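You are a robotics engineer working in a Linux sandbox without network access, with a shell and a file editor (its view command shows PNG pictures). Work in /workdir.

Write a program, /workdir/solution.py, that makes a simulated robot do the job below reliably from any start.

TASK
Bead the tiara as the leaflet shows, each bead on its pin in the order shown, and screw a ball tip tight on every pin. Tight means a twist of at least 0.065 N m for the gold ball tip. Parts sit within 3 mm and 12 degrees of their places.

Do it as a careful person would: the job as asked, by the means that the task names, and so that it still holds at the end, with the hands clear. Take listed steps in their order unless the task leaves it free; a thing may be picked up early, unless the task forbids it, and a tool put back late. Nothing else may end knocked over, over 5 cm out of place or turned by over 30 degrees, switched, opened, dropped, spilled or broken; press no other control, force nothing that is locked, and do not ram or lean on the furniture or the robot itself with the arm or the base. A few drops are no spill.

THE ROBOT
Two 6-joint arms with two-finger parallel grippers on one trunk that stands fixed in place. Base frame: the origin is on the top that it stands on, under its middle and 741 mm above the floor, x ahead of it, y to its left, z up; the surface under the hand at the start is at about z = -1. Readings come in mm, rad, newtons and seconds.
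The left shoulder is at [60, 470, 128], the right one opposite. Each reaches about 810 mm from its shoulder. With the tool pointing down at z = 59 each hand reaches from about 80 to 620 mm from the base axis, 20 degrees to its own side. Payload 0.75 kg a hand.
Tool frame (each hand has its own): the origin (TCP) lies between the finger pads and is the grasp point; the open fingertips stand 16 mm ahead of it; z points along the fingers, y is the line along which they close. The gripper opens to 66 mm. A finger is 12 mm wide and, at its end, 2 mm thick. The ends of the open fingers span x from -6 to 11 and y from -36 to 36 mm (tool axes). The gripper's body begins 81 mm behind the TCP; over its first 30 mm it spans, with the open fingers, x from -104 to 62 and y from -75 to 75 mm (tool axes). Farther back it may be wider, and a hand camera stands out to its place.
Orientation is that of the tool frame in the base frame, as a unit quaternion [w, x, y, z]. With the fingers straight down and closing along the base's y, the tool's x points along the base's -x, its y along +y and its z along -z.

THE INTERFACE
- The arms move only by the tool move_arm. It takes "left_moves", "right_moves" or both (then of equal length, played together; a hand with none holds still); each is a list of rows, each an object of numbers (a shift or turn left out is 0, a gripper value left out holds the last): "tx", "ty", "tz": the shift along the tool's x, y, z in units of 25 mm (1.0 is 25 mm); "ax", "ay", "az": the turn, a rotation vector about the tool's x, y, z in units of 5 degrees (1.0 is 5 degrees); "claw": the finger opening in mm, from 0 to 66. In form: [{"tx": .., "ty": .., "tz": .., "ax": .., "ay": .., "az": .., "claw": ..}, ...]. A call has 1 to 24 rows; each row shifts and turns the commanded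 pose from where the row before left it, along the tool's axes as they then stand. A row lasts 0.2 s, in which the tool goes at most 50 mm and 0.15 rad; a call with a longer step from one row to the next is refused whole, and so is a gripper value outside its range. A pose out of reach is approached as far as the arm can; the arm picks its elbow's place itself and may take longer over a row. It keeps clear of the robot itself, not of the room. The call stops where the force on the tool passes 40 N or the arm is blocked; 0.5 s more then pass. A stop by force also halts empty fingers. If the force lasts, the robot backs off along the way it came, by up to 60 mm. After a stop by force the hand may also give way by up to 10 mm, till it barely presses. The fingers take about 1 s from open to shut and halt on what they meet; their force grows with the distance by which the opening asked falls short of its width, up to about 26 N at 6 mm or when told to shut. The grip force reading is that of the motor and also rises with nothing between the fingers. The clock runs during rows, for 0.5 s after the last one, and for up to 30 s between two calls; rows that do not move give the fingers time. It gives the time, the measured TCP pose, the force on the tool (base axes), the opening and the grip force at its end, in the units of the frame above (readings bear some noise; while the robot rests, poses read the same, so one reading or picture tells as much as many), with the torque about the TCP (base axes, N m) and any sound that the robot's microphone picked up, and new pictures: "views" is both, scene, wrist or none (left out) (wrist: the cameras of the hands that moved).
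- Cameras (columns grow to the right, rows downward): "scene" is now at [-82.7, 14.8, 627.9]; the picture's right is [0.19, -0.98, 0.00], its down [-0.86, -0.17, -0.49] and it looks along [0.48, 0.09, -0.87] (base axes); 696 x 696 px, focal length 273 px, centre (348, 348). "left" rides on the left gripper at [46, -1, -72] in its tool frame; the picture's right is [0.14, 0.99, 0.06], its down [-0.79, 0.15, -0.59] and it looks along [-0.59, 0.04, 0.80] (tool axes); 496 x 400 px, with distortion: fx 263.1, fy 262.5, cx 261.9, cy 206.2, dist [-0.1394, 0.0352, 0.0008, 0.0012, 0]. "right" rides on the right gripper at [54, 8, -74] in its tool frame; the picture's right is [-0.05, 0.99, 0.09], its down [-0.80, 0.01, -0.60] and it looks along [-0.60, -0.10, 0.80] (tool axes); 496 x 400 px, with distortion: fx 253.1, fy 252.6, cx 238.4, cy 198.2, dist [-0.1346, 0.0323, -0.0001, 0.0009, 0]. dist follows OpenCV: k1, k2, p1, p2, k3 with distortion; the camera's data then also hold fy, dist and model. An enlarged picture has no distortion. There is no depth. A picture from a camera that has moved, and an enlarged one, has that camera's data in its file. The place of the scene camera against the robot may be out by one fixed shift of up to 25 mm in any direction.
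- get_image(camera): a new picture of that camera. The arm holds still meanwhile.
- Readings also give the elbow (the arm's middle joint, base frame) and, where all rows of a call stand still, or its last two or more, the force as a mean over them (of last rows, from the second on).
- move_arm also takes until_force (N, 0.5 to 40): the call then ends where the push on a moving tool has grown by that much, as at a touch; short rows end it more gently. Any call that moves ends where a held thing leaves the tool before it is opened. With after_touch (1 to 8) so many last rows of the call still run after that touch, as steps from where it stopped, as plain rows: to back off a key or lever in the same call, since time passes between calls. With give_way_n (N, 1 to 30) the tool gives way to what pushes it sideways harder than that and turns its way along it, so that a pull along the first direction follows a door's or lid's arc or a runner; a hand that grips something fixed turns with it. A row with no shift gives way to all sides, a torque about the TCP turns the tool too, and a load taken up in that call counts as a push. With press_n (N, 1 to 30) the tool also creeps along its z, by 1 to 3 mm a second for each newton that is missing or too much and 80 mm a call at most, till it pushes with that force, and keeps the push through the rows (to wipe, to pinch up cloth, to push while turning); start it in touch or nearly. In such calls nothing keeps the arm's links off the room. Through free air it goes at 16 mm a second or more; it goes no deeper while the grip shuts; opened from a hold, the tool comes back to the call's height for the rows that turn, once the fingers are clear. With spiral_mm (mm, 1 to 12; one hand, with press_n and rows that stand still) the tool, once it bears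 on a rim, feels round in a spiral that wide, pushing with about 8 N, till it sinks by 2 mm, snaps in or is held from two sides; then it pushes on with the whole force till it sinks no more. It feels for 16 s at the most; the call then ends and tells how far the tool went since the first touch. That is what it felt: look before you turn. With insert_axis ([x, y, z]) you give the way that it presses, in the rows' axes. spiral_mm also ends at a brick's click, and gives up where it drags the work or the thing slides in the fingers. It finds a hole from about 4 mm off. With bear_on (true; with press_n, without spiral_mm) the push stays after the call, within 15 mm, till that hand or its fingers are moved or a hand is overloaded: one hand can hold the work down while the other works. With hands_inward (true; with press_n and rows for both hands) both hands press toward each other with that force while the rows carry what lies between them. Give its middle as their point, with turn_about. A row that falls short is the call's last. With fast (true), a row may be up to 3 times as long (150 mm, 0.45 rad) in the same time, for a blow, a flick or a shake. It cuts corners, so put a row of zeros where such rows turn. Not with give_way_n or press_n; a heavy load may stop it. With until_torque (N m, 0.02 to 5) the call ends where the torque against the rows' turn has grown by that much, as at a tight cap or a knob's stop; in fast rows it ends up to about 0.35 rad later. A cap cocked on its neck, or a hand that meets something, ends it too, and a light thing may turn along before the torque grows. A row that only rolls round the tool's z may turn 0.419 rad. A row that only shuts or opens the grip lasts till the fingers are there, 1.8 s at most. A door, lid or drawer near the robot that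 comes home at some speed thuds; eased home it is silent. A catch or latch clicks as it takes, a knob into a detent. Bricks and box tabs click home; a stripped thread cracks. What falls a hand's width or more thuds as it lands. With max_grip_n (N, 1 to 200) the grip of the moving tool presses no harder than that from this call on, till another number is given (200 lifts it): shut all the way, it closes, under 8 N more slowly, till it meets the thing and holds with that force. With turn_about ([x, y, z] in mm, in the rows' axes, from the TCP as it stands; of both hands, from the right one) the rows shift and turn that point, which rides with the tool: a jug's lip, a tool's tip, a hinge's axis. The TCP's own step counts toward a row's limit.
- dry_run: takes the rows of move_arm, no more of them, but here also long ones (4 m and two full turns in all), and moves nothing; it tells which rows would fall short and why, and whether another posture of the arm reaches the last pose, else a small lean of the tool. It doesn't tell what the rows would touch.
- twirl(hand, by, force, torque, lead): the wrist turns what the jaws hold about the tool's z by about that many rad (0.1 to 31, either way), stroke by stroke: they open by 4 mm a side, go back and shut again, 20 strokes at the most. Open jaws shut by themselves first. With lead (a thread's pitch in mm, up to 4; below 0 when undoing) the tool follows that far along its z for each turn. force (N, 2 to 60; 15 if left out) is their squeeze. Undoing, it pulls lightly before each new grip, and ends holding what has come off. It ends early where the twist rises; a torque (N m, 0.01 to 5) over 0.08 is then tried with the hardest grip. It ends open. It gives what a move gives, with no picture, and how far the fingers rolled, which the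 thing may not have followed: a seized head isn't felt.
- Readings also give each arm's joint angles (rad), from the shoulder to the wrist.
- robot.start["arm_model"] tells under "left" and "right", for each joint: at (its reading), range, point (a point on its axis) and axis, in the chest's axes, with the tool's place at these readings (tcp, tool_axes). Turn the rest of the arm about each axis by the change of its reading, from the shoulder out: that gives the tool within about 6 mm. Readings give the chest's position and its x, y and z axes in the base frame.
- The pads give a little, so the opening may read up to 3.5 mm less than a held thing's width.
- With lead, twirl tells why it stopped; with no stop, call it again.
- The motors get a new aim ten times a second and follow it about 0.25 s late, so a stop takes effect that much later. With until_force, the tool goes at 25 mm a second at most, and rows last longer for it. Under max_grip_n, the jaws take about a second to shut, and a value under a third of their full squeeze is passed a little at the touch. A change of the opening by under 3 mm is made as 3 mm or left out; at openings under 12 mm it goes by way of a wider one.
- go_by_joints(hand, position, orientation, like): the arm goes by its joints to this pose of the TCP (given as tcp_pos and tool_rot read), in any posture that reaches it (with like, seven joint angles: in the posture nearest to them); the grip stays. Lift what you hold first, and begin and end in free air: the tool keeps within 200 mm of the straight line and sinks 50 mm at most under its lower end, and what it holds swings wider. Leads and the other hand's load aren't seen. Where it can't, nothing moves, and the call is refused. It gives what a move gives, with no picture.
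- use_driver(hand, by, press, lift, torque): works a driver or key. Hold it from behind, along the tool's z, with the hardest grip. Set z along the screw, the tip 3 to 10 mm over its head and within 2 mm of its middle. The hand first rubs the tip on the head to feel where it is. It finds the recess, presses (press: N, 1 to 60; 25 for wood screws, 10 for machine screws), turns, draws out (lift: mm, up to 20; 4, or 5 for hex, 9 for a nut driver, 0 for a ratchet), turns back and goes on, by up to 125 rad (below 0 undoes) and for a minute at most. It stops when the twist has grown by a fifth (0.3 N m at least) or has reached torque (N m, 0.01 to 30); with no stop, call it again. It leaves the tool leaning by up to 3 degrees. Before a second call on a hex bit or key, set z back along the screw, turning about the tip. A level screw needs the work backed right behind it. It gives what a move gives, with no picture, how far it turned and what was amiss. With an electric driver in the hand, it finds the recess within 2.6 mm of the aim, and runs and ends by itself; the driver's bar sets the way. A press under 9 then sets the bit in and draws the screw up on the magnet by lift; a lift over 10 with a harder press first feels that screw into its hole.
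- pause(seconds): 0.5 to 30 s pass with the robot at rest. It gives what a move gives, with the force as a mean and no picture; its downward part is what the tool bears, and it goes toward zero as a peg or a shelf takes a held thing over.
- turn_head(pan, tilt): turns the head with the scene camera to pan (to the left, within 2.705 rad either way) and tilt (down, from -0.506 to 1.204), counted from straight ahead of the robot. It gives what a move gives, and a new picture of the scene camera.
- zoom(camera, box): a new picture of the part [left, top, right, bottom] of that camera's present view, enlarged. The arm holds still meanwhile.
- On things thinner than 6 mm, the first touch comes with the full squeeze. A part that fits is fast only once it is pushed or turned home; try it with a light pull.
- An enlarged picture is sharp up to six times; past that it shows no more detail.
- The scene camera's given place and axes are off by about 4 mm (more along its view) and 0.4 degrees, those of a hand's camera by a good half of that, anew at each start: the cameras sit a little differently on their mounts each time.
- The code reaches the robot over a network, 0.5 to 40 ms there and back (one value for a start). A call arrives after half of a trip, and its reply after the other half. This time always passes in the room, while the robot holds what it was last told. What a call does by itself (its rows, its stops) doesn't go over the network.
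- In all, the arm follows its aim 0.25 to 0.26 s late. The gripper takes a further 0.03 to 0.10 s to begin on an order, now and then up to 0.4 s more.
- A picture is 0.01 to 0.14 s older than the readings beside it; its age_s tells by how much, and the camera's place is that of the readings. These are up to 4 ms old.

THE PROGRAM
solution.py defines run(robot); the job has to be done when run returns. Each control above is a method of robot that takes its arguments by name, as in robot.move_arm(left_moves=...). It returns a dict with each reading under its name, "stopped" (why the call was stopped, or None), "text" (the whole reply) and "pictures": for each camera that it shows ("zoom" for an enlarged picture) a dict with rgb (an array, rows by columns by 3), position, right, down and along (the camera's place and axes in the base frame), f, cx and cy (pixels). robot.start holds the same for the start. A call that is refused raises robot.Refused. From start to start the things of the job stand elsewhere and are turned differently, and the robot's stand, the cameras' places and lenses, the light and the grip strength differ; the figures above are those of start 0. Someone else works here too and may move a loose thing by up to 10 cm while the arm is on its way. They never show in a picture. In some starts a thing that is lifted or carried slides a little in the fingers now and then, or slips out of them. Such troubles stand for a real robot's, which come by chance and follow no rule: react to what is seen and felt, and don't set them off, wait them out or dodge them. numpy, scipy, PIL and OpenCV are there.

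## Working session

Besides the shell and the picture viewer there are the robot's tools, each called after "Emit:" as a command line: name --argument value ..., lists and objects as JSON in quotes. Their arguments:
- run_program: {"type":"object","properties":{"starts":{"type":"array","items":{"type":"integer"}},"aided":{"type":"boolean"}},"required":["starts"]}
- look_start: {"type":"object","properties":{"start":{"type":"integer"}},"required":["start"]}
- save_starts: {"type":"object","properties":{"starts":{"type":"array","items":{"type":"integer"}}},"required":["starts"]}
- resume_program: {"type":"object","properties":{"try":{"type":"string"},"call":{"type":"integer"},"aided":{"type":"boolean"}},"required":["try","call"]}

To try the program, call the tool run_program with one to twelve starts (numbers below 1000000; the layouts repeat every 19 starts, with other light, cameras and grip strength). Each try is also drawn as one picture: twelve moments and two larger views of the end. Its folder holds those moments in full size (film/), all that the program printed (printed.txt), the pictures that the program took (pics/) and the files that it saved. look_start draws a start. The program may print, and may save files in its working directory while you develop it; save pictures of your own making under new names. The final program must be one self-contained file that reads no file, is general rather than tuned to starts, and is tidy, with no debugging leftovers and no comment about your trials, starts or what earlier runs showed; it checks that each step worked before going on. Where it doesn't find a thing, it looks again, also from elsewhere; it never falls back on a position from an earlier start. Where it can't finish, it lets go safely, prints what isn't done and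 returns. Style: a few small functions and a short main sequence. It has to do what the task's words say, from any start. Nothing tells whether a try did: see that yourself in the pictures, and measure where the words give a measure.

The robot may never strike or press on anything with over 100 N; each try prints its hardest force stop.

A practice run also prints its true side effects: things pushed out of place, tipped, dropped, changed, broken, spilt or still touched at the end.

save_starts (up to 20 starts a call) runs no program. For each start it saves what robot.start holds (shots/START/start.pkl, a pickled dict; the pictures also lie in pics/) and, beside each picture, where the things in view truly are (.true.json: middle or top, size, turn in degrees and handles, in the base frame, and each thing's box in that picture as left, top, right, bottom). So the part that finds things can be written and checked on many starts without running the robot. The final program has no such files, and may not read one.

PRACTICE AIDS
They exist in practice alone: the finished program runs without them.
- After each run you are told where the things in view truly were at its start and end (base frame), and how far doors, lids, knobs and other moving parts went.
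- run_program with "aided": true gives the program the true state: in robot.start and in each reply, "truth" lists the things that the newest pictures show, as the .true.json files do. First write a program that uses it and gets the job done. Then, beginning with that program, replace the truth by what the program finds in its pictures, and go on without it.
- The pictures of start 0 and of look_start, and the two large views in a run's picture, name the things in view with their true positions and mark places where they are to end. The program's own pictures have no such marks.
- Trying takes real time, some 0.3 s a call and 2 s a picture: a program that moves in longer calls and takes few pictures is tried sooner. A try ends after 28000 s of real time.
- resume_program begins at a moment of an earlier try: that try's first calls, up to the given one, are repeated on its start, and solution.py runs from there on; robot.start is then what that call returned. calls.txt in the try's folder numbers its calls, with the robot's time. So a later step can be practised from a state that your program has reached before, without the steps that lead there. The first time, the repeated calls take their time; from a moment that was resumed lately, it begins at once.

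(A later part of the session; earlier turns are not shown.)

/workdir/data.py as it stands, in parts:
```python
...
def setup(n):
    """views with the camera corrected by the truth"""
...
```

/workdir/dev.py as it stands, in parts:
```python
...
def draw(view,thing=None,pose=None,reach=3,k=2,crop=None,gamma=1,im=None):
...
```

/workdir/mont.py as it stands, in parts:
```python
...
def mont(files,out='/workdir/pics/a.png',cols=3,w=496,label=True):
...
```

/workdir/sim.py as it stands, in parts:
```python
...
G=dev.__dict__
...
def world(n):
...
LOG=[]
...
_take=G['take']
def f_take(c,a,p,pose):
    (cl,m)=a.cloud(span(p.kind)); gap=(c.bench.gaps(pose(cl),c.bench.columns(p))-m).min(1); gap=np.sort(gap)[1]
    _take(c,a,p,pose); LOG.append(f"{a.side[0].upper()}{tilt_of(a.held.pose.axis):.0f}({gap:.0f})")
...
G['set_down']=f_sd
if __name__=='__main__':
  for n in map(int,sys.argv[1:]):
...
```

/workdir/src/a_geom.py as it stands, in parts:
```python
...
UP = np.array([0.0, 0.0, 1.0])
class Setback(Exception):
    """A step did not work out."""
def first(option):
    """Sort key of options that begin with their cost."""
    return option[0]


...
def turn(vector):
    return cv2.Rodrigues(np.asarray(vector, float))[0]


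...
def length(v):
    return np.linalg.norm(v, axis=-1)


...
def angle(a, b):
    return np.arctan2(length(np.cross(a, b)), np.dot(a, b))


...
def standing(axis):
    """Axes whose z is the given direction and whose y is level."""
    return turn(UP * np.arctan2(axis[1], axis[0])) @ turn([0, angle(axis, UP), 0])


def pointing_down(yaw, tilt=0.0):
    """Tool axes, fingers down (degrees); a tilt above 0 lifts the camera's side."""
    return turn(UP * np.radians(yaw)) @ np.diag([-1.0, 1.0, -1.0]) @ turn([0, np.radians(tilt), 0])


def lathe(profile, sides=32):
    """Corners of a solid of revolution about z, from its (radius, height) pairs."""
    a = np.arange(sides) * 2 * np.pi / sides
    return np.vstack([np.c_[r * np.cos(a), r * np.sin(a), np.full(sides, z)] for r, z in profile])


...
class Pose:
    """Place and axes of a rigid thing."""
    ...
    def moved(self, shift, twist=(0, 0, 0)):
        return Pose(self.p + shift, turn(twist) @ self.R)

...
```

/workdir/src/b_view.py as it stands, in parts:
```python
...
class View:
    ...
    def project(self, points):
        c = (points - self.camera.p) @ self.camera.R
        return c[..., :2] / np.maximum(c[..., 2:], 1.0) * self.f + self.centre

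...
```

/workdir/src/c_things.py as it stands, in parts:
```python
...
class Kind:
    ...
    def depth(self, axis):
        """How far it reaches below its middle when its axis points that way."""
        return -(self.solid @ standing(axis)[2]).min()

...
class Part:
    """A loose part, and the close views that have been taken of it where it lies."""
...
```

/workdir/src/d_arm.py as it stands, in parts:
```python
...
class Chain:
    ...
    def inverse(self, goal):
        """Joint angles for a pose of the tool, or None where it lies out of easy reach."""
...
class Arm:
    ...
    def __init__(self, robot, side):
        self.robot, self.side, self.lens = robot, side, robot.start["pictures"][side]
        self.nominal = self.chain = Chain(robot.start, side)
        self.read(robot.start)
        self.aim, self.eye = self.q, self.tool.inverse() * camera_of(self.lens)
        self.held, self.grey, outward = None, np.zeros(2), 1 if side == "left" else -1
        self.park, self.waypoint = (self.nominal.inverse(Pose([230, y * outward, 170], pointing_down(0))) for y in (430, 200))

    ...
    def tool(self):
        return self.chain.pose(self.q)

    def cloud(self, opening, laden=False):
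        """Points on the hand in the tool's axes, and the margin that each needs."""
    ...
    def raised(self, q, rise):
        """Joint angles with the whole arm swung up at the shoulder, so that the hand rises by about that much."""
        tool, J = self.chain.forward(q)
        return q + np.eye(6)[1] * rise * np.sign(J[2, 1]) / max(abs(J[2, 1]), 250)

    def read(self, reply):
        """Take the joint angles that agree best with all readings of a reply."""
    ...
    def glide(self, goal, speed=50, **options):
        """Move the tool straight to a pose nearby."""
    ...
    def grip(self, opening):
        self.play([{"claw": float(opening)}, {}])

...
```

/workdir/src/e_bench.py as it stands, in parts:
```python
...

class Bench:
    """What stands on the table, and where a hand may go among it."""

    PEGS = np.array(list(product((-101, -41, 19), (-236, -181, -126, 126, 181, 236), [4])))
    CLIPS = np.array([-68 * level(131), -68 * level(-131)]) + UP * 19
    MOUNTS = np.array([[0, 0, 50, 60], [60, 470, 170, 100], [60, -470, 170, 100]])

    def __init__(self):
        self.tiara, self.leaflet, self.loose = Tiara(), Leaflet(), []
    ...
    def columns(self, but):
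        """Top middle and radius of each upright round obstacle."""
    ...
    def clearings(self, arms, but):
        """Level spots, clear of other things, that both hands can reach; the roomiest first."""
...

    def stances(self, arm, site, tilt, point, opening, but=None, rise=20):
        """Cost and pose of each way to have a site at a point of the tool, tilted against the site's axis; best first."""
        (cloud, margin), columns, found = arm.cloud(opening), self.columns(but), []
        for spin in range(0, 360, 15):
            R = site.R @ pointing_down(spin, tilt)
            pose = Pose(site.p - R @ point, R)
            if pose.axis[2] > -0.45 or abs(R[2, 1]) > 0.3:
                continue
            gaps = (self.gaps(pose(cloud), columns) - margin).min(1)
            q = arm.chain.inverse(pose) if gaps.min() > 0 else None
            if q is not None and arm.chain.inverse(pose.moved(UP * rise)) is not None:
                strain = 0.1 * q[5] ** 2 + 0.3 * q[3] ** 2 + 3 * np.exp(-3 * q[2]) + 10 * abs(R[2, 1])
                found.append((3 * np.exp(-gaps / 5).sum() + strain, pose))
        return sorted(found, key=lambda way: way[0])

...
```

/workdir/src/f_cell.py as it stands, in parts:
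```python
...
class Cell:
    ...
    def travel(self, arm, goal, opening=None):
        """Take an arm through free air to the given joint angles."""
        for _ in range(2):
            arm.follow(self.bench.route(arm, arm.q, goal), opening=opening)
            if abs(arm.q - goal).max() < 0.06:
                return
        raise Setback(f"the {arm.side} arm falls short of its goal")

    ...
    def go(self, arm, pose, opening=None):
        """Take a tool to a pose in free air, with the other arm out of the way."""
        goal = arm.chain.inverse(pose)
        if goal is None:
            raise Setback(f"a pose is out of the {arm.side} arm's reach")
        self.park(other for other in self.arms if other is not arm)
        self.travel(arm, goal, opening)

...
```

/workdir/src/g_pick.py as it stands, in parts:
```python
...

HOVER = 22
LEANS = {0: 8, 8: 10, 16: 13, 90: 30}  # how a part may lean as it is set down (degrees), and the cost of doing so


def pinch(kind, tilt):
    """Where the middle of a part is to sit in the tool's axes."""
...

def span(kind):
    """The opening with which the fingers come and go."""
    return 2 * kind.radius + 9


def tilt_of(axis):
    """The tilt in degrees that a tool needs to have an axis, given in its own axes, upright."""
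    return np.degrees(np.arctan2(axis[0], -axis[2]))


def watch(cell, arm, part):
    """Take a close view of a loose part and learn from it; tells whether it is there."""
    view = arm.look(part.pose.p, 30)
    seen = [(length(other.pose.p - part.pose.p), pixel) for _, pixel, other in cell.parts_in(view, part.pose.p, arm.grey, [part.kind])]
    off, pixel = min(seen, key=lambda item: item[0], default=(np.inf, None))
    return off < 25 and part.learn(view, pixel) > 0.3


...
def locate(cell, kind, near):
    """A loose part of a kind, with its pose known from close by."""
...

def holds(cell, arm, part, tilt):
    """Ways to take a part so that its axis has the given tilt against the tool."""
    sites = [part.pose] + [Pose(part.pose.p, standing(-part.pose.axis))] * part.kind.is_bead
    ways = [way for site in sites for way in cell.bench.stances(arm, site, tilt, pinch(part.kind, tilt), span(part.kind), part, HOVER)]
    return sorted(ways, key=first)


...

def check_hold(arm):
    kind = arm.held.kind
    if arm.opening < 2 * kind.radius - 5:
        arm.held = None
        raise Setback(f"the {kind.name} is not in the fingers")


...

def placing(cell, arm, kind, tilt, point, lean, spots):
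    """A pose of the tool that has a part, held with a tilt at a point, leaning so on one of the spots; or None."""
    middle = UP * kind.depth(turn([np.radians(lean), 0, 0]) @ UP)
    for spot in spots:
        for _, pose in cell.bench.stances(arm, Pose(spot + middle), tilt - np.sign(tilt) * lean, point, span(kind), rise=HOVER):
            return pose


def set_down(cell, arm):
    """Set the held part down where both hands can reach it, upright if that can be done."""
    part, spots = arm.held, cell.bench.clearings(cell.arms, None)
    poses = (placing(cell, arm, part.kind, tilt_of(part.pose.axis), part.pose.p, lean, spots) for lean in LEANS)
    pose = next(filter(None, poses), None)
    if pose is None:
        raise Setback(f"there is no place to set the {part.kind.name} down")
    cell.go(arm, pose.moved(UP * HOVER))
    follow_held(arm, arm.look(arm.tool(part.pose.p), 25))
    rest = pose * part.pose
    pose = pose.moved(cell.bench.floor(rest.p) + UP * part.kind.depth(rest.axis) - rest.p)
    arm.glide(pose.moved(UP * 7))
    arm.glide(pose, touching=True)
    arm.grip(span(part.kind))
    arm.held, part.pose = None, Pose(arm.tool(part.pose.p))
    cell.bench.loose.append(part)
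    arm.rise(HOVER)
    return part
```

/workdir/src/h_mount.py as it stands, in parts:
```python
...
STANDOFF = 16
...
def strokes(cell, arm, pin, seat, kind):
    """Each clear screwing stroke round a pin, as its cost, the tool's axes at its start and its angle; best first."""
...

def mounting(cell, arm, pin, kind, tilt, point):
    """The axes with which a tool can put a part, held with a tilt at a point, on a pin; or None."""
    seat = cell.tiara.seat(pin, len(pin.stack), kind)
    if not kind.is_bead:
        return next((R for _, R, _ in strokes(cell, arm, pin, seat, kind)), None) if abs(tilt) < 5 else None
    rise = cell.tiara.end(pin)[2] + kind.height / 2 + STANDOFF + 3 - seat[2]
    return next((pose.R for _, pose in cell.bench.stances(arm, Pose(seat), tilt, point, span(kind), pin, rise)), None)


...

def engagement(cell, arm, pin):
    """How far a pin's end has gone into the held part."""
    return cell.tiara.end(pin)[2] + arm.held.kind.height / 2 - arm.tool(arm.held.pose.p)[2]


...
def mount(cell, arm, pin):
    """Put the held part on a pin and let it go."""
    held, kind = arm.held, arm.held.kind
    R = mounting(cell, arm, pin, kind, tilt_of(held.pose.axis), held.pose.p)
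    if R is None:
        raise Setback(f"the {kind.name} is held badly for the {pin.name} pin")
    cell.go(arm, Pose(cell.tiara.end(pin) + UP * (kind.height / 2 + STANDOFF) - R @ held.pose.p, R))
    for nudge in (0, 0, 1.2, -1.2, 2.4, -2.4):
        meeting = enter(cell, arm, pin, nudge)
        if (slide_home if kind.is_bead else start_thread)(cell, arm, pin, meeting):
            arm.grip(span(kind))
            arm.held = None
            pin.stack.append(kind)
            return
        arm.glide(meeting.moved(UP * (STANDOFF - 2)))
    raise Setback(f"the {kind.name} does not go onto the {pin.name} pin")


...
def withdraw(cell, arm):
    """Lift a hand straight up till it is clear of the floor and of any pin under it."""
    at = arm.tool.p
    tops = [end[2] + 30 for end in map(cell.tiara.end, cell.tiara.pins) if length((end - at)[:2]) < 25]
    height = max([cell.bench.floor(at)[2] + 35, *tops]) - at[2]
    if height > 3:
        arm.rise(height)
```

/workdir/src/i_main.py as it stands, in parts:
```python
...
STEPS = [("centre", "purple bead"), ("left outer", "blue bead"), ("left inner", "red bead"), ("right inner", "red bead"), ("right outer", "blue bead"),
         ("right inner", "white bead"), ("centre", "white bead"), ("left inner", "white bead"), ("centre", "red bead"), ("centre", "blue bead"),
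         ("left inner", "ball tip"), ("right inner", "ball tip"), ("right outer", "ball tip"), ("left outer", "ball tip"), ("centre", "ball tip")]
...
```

View /workdir/pics/a.png

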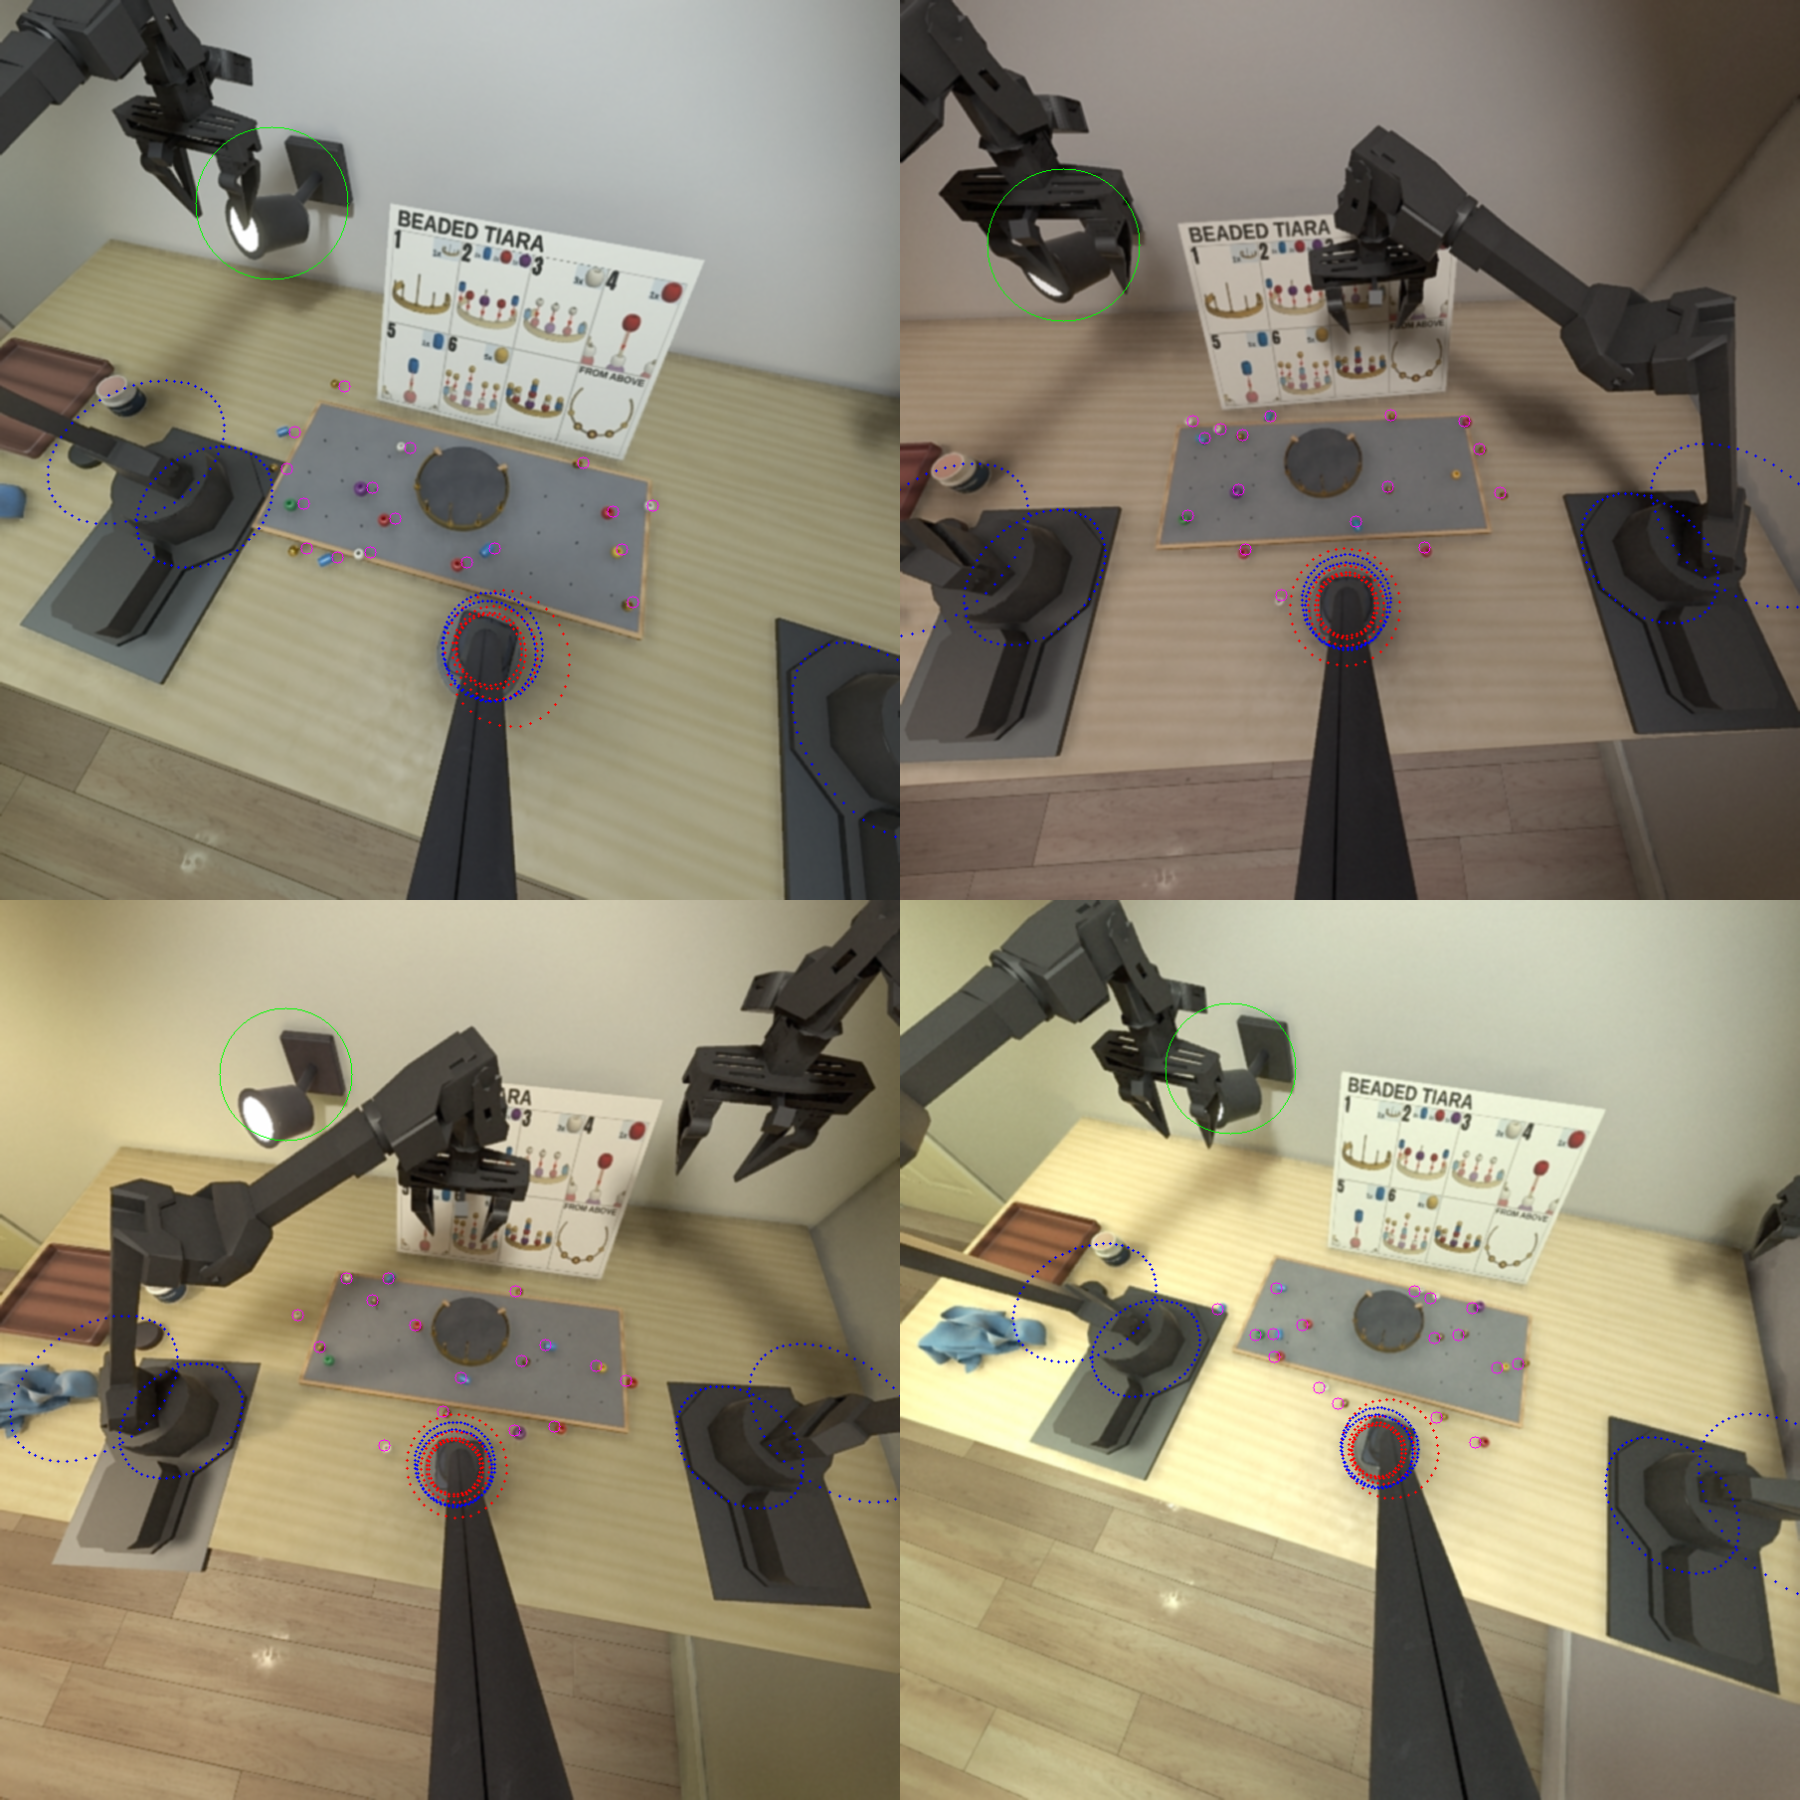

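```bash
cd /workdir && cat > ed.py <<'E'
def sub(f,a,b):
    f='/workdir/'+f; s=open(f).read(); assert s.count(a)==1,(f,a,s.count(a)); open(f,'w').write(s.replace(a,b))
def between(f,a,b,new):
    f='/workdir/'+f; s=open(f).read(); i=s.index(a); j=s.index(b,i) if b else len(s); open(f,'w').write(s[:i]+new+s[j:])
E
python3 - <<'E'
from ed import *
f='src/e_bench.py'
between(f,"    def stances(self",None,'''    def stances(self, arm, site, tilt, point, opening, but=None, rise=HOVER, leeway=0):
        """Cost and pose of each way to have a site at a point of the tool, tilted against the site's axis; best first."""
        poses = [Pose(site.p - R @ point, R) for R in site.R @ SPINS @ pointing_down(0, tilt) if R[2, 2] < -0.45 and abs(R[2, 1]) < 0.3]
        if not poses:
            return []
        (cloud, margin), columns, found = arm.cloud(opening), self.columns(but), []
        for pose in poses:
            gaps = (self.gaps(pose(cloud), columns) - margin).min(1)
            q = arm.chain.inverse(pose) if gaps.min() > -leeway else None
            if q is not None and arm.chain.inverse(pose.moved(UP * rise)) is not None:
                strain = 0.1 * q[5] ** 2 + 0.3 * q[3] ** 2 + 3 * np.exp(-3 * q[2]) + 10 * abs(pose.R[2, 1])
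                found.append((3 * np.exp(-gaps / 5).sum() + 10 * max(-gaps.min(), 0) + strain, pose))
        return sorted(found, key=first)

    def shortfall(self, arm, path):
        """By how much the hand comes too near to anything along a list of joint angles; more room is asked far from both ends."""
        (cloud, margin), columns = arm.cloud(arm.opening, laden=True), self.columns(None)
        steps = [q for a, b in zip(path, path[1:]) for q in np.linspace(a, b, 2 + int(abs(b - a).max() / 0.03))]
        hands = [arm.chain.pose(q)(cloud) for q in steps]
        gaps = np.array([(self.gaps(hand, columns) - margin).min() for hand in hands])
        out, back = (0.2 * np.array([length(hand - hands[end]).mean() for hand in hands]) + min(gaps[end], 2) - 2 for end in (0, -1))
        return (np.minimum(np.minimum(out, back), 10) - gaps).max()

    def route(self, arm, goal):
        """Joint angles that lead to a goal, as low over the table as is safe."""
        tried = []
        for via, rises in product([[]] + [[q] for q in arm.waypoints], sorted(product((0, 25, 55, 100, 160), repeat=2), key=sum)):
            path = [arm.raised(arm.q, rises[0]), *via, arm.raised(goal, rises[1]), goal]
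            tried.append((self.shortfall(arm, [arm.q] + path), path))
            if tried[-1][0] <= 0:
                break
        shortfall, path = min(tried, key=first)
        if shortfall > 8:
            raise Setback(f"there is no free way for the {arm.side} arm")
        return path
''')
sub(f,"class Bench:","""HOVER = 22
SPINS = np.array([turn(UP * np.radians(spin)) for spin in range(0, 360, 15)])


class Bench:""")
sub('src/f_cell.py',"self.bench.route(arm, arm.q, goal)","self.bench.route(arm, goal)")
sub('src/d_arm.py',"self.park, self.waypoint = (self.nominal.inverse(Pose([230, y * outward, 170], pointing_down(0))) for y in (430, 200))",
 "self.park, *self.waypoints = (self.nominal.inverse(Pose([x, y * outward, 170], pointing_down(0))) for x, y in ((230, 430), (230, 200), (130, 200)))")
f='src/g_pick.py'
between(f,"HOVER = 22","def span(",'''LEANS = {0: 8, 8: 10, 16: 13, None: 30}  # the cost of setting a part down at each lean (degrees), or just as it lay


class Held(Part):
    """A part as it sits in the fingers of a tool that takes it at a pose: they centre it, and square it if they can."""

    def __init__(self, part, tool):
        inside = tool.inverse() * part.pose
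        axis = inside.axis * (-1 if part.kind.is_bead and inside.axis[2] > 0 else 1)
        super().__init__(part.kind, inside.p * [1, 0, 1])
        self.crosswise, self.tilt_as_taken = abs(axis[1]) > 0.35, tilt_of(tool.R[2])
        self.pose.R = inside.R if self.crosswise else pointing_down(0, tilt_of(axis)).T


def pinch(part, slant):
    """Where the middle of a part is to sit in the axes of a tool that is so many degrees off the vertical."""
    below = (part.kind.depth(part.pose.axis) - 2 - 4 * np.sin(np.radians(slant))) / np.cos(np.radians(min(slant, 70)))
    return np.array([3.3 if part.kind.is_bead or slant > 3 else 0.7, 0, np.clip(15 - below, 9, 12)])


''')
between(f,"def holds(","def check_hold",'''def holds(cell, part, tilts, slack=9, leeway=0):
    """Cost, arm, pose and opening of ways to take a part so that its axis has one of the tilts against the tool."""
    kind, opening = part.kind, 2 * part.kind.radius + slack
    sites = [part.pose] + [Pose(part.pose.p, standing(-part.pose.axis))] * kind.is_bead
    for arm, site, tilt in product(cell.arms, sites, tilts):
        point = pinch(part, abs(abs(tilt) - np.degrees(angle(site.axis, UP))))
        for cost, pose in cell.bench.stances(arm, site, tilt, point, opening, part, leeway=leeway)[:1]:
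            yield cost + abs(tilt) / 15, arm, pose, opening


def crosswise_holds(cell, part, slack, leeway):
    """The same for taking a lying part by its ends, or askew."""
    opening = 2 * part.kind.reach + slack + 1
    for arm, tilt in product(cell.arms, (0, 12, -12, 24, -24, 36, -36)):
        for cost, pose in cell.bench.stances(arm, Pose(part.pose.p), tilt, pinch(part, abs(tilt)), opening, part, leeway=leeway):
            along = abs(pose.R[:, 1] @ part.pose.axis)
            if along > 0.4:
                yield cost + abs(tilt) / 15 + 20 * (1 - along), arm, pose, opening


def take(cell, arm, part, pose, opening):
    """Pick a part up with the tool at about the given pose; tells whether it lay as planned and was taken."""
    planned, kind = part.pose, part.kind
    cell.go(arm, pose.moved(UP * HOVER), opening)
    if not watch(cell, arm, part):
        raise Setback(f"the {kind.name} is not where it was seen")
    agreement = part.pose.axis @ planned.axis
    if (abs(agreement) if kind.is_bead else agreement) < np.cos(0.17) or length(part.pose.p - planned.p) > 4:
        return False
    pose = pose.moved(part.pose.p - planned.p)
    arm.glide(pose.moved(UP * 9))
    arm.glide(pose, touching=True)
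    arm.grip(0)
    arm.held = Held(part, arm.tool)
    cell.bench.loose.remove(part)
    arm.rise(HOVER)
    check_hold(arm)
    return True


''')
between(f,"def placing(","def set_down",'''def placing(cell, arm, held, lean, spots):
    """A pose of the tool that has a held part at a lean on one of the spots, handy for the next grip; or None."""
    if held.crosswise and lean is not None:
        return None
    tilt = held.tilt_as_taken if lean is None else tilt_of(held.pose.axis) - np.sign(held.pose.axis[0]) * lean
    middle = UP * held.kind.depth(pointing_down(0, tilt) @ held.pose.axis)
    for spot in spots:
        for _, pose in cell.bench.stances(arm, Pose(spot + middle), tilt, held.pose.p, 2 * held.kind.reach + 9, held):
            lying = Part(held.kind, spot + middle)
            lying.pose.R = standing(pose.R @ held.pose.axis)
            if lean is not None or lying.pose.axis[2] < -0.7 or any(holds(cell, lying, (0, 54, -54, 66, -66))):
                return pose


''')
sub(f,"placing(cell, arm, part.kind, tilt_of(part.pose.axis), part.pose.p, lean, spots)","placing(cell, arm, part, lean, spots)")
sub(f,"    arm.grip(span(part.kind))","    arm.grip(arm.opening + 10)")
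sub(f,"""    arm.held, part.pose = None, Pose(arm.tool(part.pose.p))
    cell.bench.loose.append(part)
    arm.rise(HOVER)
    return part""","""    arm.held = None
    cell.bench.loose.append(Part(part.kind, arm.tool(part.pose.p)))
    arm.rise(HOVER)""")
f='src/h_mount.py'
between(f,"def mounting(","def engagement",'''def mounting(cell, arm, pin, held):
    """The axes with which a tool can put a held part on a pin, or None."""
    kind, tilt = held.kind, tilt_of(held.pose.axis)
    seat = cell.tiara.seat(pin, len(pin.stack), kind)
    if held.crosswise or not kind.is_bead and abs(tilt) > 5:
        return None
    if not kind.is_bead:
        return next((R for _, R, _ in strokes(cell, arm, pin, seat, kind)), None)
    rise = cell.tiara.end(pin)[2] + kind.height / 2 + STANDOFF + 3 - seat[2]
    return next((pose.R for _, pose in cell.bench.stances(arm, Pose(seat), tilt, held.pose.p, span(kind), pin, rise)), None)


def plan(cell, part, pin):
    """Arm, pose and opening for taking a part, and whether it can then go straight to its pin; roomy grips come first."""
    kind, spots, upright = part.kind, cell.bench.clearings(cell.arms, part), part.pose.axis[2] > 0.9
    ends = {**LEANS, "pin": 0} if upright or kind.reach > 1.2 * kind.radius else LEANS
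    for slack, leeway in ((9, 0), (5, 0), (5, 3), (5, 8)):
        grips = list(holds(cell, part, range(-90, 91, 6) if kind.is_bead else range(-138, 139, 6), slack, leeway))
        grips += [] if upright else sorted(crosswise_holds(cell, part, slack, leeway), key=first)[:6]
        for _, end, (arm, pose, opening) in sorted(((cost + ends[end], end, grip) for cost, *grip in grips for end in ends), key=first):
            held = Held(part, pose)
            if (mounting(cell, arm, pin, held) if end == "pin" else placing(cell, arm, held, end, spots)) is not None:
                return arm, pose, opening, end == "pin"
    raise Setback(f"no hand can take the {kind.name}")


def fetch(cell, kind, pin):
    """Get a part into a hand that can put it on a pin, setting it upright or handing it over on the way if need be."""
    part = locate(cell, kind, cell.tiara.pose(pin.foot * [1, 8, 0]))
    for _ in range(7):
        arm, pose, opening, direct = plan(cell, part, pin)
        if take(cell, arm, part, pose, opening):
            if direct:
                return arm
            set_down(cell, arm)
            part = locate(cell, kind, cell.bench.loose[-1].pose.p)
    raise Setback(f"the {kind.name} cannot be brought to the {pin.name} pin")


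''')
sub(f,"mounting(cell, arm, pin, kind, tilt_of(held.pose.axis), held.pose.p)","mounting(cell, arm, pin, held)")
between('sim.py',"def f_take","if __name__",'''def f_take(c,a,p,pose,o):
    (cl,m)=a.cloud(o); gap=(c.bench.gaps(pose(cl),c.bench.columns(p))-m).min(1); gap=np.sort(gap)[:2]; gap=gap[0] if gap[0]<0 else gap[1]
    r=_take(c,a,p,pose,o); LOG.append(f"{a.side[0].upper()}{'X' if a.held.crosswise else ''}{tilt_of(a.held.pose.axis):.0f}({gap:.0f}{'n' if o<2*p.kind.radius+8 else ''})"); return r
G['take']=f_take
_sd=G['set_down']
def f_sd(c,a):
    h=a.held; hp=h.pose; _rise=a.rise; ax=[]
    def rise(x): ax.append((a.tool*hp).axis); _rise(x)
    a.rise=rise; _sd(c,a); p=c.bench.loose[-1]; del a.rise; lean=np.degrees(angle(ax[0],UP)); LOG.append(f"down[{p.pose.p[0]:.0f},{p.pose.p[1]:.0f},{p.pose.p[2]-c.tiara.pose.p[2]:.0f};{lean:.0f}]")
    if lean>25: p.pose.R=standing(ax[0])
G['set_down']=f_sd
_sf=Bench.route
def f_route(s,arm,goal):
    p=_sf(s,arm,goal); sf=s.shortfall(arm,[arm.q]+p)
    if sf>0 or len(p)>3: LOG.append(f'<sf{sf:.0f},{len(p)}>')
    return p
Bench.route=f_route
''')
E
sed -i 's/placing(cell, arm, held, lean, spots):/placing(cell, arm, held, lean, spots):/' src/g_pick.py
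(timeout 560 python3 sim.py 0 1 2 3 4 5 6 7 8 9 > /tmp/s1.txt 2>&1 &  timeout 560 python3 sim.py 10 11 12 13 14 15 16 17 18 > /tmp/s2.txt 2>&1; wait); cat /tmp/s1.txt /tmp/s2.txt | sed -E 's/[a-z ]{4}:[LR]-?[0-9]+\(([4-9]|[0-9][0-9])\)( arc[0-9]+)? \| //g'
```

```text
== layout 0 [357.02  44.61   9.68] 1.01 16 61
blue:<sf-20,4> <sf-12,4> L48(12) | blue:L-54(3) | ball:<sf-16,4> L0(11) arc75 | ball:R-0(7) down[350,20,20;0] L0(3) arc270 | ball:R-0(13) down[350,20,20;0] L0(3) arc270
time 23
== layout 1 [314.18 102.47   1.29] 0.95 17 46
red :L0(2) | blue:L-60(1) | ball:R-72(22) down[230,20,8;16] R0(13) arc75 | ball:L102(1) down[230,20,7;106] L54(8) down[230,20,8;8] R0(9) arc270 | ball:R-30(12) down[230,20,7;0] L0(12) arc270
time 32
== layout 2 [244.91 -11.68  11.  ] 1.0 16 35
blue:L66(13) down[250,-20,23;16] R-0(16) | red :R-6(1) | whit:<sf-6,4> L0(13) | red :R-0(2) | blue:<sf2,3> L54(1) | ball:R84(-1n) down[250,-20,19;83] R42(11) down[250,-20,20;0] L0(13) arc270 | ball:<sf-0,4> R12(-1n) down[250,-20,20;0] L0(13) arc270
time 40
== layout 3 [262.6  -23.12  11.05] 1.04 16 37
purp:<sf-17,4> <sf-6,4> R-42(5) down[270,-20,22;0] R-0(16) | ball:<sf-0,4> L0(13) arc270 | ball:L0(14) arc270
time 28
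== layout 4 [358.21  23.17   4.02] 1.02 16 52
blue:R60(3) down[350,20,23;16] L0(11) | red :<sf-21,4> <sf-8,4> L0(13) | ball:R0(2) arc270 | ball:L0(2) arc270
time 28
== layout 5 [342.66  49.77   7.  ] 1.03 17 52
whit:<sf-10,4> <sf-7,4> L0(12) | ball:R0(6) arc60
time 24
== layout 6 [340.42 -11.13   4.7 ] 1.03 16 61
purp:L42(10) down[350,-20,22;0] R0(16) | blue:L-54(12) <sf-15,4> | blue:R-72(13) down[350,-20,23;16] R0(17) | whit:L-6(3) | ball:R0(13) arc270
time 27
== layout 7 [238.93  26.7    1.  ] 0.95 16 28
blue:L-54(1) | blue:LX-78(12) down[230,20,18;90] R-54(6) | whit:L18(12) <sf-8,4> | blue:<sf-1,4> L60(-6n) | ball:R-48(-3n) down[230,20,19;0] L0(9) arc270 | ball:R0(12) arc270
time 34
== layout 8 [319.79  32.85   8.65] 0.99 16 45
blue:R-60(2) | blue:RX66(12) down[310,40,19;90] L-60(1) | ball:R0(13) arc270
time 22
== layout 9 [293.3  -67.83   5.02] 1.02 16 45
blue:R-72(9) down[290,-40,23;16] R-0(12) | ball:L-24(13) down[290,-40,20;0] R0(7) arc270
time 26
== layout 10 [318.08   5.41   0.61] 0.94 17 51
red :R0(3) | ball:L0(12) arc270
time 21
== layout 11 [280.57   9.48   7.31] 0.97 16 34
blue:L72(2) down[270,0,18;90] L-54(13) | red :R54(12) down[270,-0,20;8] L-6(13) | blue:L66(8) down[270,40,22;16] L18(12) | ball:R0(13) arc270
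time 32
== layout 12 [298.93  45.19   3.26] 0.93 16 37
blue:L-48(11) <sf-11,4> | blue:R-72(35) down[290,40,21;16] L-6(14) | ball:L66(2) down[270,40,19;16] L30(12) down[290,40,18;0] R-0(10) arc75 9s | ball:L0(1) arc270 | ball:L0(12) arc270
time 35
== layout 13 [213.51  91.53   3.  ] 0.98 17 25
blue:<sf-2,4> <sf1,4> !!!!! there is no free way for the left arm 9s | blue:<sf-15,4> <sf-11,4> RX-102(9) down[210,80,19;90] L-60(6) | blue:L-72(2) down[210,80,22;16] L-0(14) | ball:L30(-1n) down[210,80,19;0] L-0(13) arc90 | ball:!!!!! there is no free way for the left arm | ball:LX-6(1) down[210,80,19;84] R-66(1) down[230,60,20;8] L0(9) arc270
time 45
== layout 14 [314.74 -66.77   1.72] 1.05 16 37
ball:<sf-15,4> <sf-2,4> <sf-2,4> L-96(2) down[310,-40,20;84] R-54(12) down[310,-40,21;0] R-0(9) arc270 | ball:L0(14) down[310,-40,21;0] R-0(4) arc270
time 29
== layout 15 [335.28  21.11   3.02] 1.02 17 55
blue:L-60(1) | blue:L-66(13) down[330,20,23;8] L0(10) | whit:R-66(2) down[330,20,20;8] L0(10) | blue:R60(3) | ball:R0(13) arc270
time 30
== layout 16 [319.36 -33.03   8.96] 0.96 16 47
blue:<sf-8,4> <sf-2,4> L-48(11) <sf-2,4> | whit:<sf-34,4> L0(12) | ball:L-24(12) down[310,-40,19;0] R-0(9) arc270
time 29
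== layout 17 [334.01 -33.37   7.74] 1.07 16 55
blue:R-60(2) | whit:<sf-16,4> L0(14) | blue:<sf0,4> LX-54(8) <sf1,3> down[330,-20,20;90] R-54(14) 10s | ball:L0(14) arc270
time 31
== layout 18 [236.94  53.49   3.  ] 0.95 17 30
blue:!!!!! there is no free way for the left arm | blue:L-60(7) <sf-4,4> | ball:L66(2) down[210,60,20;16] L24(13) down[230,60,19;0] L0(13) arc60 | ball:R0(5) arc270
time 34
```

```bash
cd /workdir && cat > sim3.py <<'E'
from sim import *
import sim
NAMES=['table','board','disc','band','card','lamp','wall','pole']
def dbg_route(s,arm,goal):
    try: return sim._sf(s,arm,goal)
    except Setback:
        cl,m=arm.cloud(arm.opening,laden=True); col=s.columns(None)
        def g(q):
            G=s.gaps(arm.chain.pose(q)(cl),col)-m; i,j=np.unravel_index(G.argmin(),G.shape); return f"{G.min():.0f}:{NAMES[i] if i<8 else 'col'}{cl[j].round().astype(int).tolist()}"
        a,b=arm.tool,arm.chain.pose(goal); print('from',a.p,a.axis,arm.q,g(arm.q),'\nto',b.p,b.axis,goal,g(goal))
        print(' up from start',[g(arm.raised(arm.q,r)) for r in(25,55,100,160)]); print(' up from goal',[g(arm.raised(goal,r)) for r in(25,55,100,160)])
        for w in arm.waypoints: print(' way',g(w),[round(min(s.shortfall(arm,[q,arm.raised(q,r),w]) for r in (0,25,55,100,160))) for q in(arm.q,goal)])
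        raise
Bench.route=dbg_route
for n in map(int,sys.argv[1:]):
    c=world(n); print('==',n)
    for name,k in STEPS:
        pin=next(p for p in c.tiara.pins if p.name==name)
        try:
            G['put_on'](c,pin,c.kinds[k])
            for a in c.arms: withdraw(c,a)
        except Setback as e:
            print(name,k,e)
            for a in c.arms: a.held=None; a.q=a.park
E
(python3 sim3.py 13 > /tmp/s1.txt 2>&1 &  python3 sim3.py 18 > /tmp/s2.txt 2>&1; wait); cat /tmp/s1.txt /tmp/s2.txt
```

```text
== 13
from [220.65 400.14  63.59] [-0.  0. -1.] [ 0.41 -0.46  2.59 -0.    1.01 -0.64] 3:lamp[-36, 36, -235] 
to [223.83 411.37  28.28] [-0.29 -0.51 -0.81] [-0.19 -0.04  2.54  0.51  1.14  0.52] -8:lamp[36, -36, -235]
 up from start ['1:col[81, -11, -85]', '-3:col[81, -11, -85]', '3:col[72, -10, -73]', '11:col[32, -50, -36]']
 up from goal ['-9:lamp[36, -36, -235]', '-0:lamp[36, -36, -235]', '0:col[27, 76, -100]', '-14:lamp[-24, -76, -100]']
 way 92:lamp[-24, 76, -100] [5, 76]
 way 76:col[-7, -31, 0] [1, 60]
left outer blue bead there is no free way for the left arm
from [305.86 335.86  48.03] [ 0.44  0.44 -0.79] [ 0.95  0.03  2.37 -0.79  1.03 -0.89] 23:card[-7, 31, 0] 
to [314.69 402.91  48.03] [ 0.31 -0.53 -0.79] [-0.2  -0.19  2.62  1.02  0.76  1.11] 17:lamp[36, -36, -205]
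 up from start ['28:card[3, 26, 10]', '21:lamp[81, 17, -87]', '-0:lamp[81, 17, -87]', '-2:lamp[62, 18, -63]']
 up from goal ['9:lamp[36, -36, -175]', '-5:lamp[27, -76, -100]', '-35:lamp[27, -76, -82]', '-40:lamp[27, -76, -64]']
 way 89:col[-2, -22, 15] [-21, 74]
 way 76:col[-7, -31, 0] [-22, 56]
left outer ball tip there is no free way for the left arm
== 18
from [179.67 347.37  56.67] [-0.13  0.48 -0.87] [ 0.98 -0.06  2.37 -0.16  1.34  2.9 ] 11:col[-104, 25, -86] 
to [197.67 390.82  56.67] [-0.43 -0.25 -0.87] [ 0.13 -0.18  2.49  0.32  1.27 -2.66] 4:col[-24, -76, -64]
 up from start ['17:col[-104, 25, -86]', '23:col[-84, 25, -86]', '38:col[-45, 25, -86]', '32:col[-24, 50, -49]']
 up from goal ['3:col[-24, -76, -64]', '2:col[-24, -76, -64]', '-4:col[-24, -76, -64]', '6:col[-24, -50, -36]']
 way 62:lamp[-104, 25, -145] [-11, 14]
 way 91:col[27, 76, -82] [-11, 9]
left outer blue bead there is no free way for the left arm
```

```bash
cd /workdir && cat > t13.py <<'E'
from sim import *
ims=[]
for n,ks in((13,['tile2','tile1']),(18,['tile2']),(2,['tile1','tile0']),(3,['tile0'])):
    T,V,tr,shift,sh=setup(n)
    for k in ks:
        v=V[k]; im=draw(v,k=1,gamma=.55); P=lambda p:tuple(int(x) for x in (v.project(np.array(p,float))+.5)); z0=T.pose.p[2]-11.5*T.size
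        for x,y,z,r in [(0,0,z0,50),(0,0,50,40),(60,470,z0,100),(60,-470,z0,100),(60,470,80,65),(60,-470,80,65)]:
            for q in lathe([(r,z)],60)+[x,y,0]: cv2.circle(im,P(q),1,(255,0,0) if z<20 else (0,255,0),-1)
        for t in tr: cv2.circle(im,P(t['centre']),4,(255,0,255),1)
        cv2.putText(im,f'{n} {k} z0={z0:.0f}',(5,20),0,.6,(0,255,255),2); ims.append(im)
mont(ims,cols=3,w=640)
E
python3 t13.py
```

```text
(no output)
```

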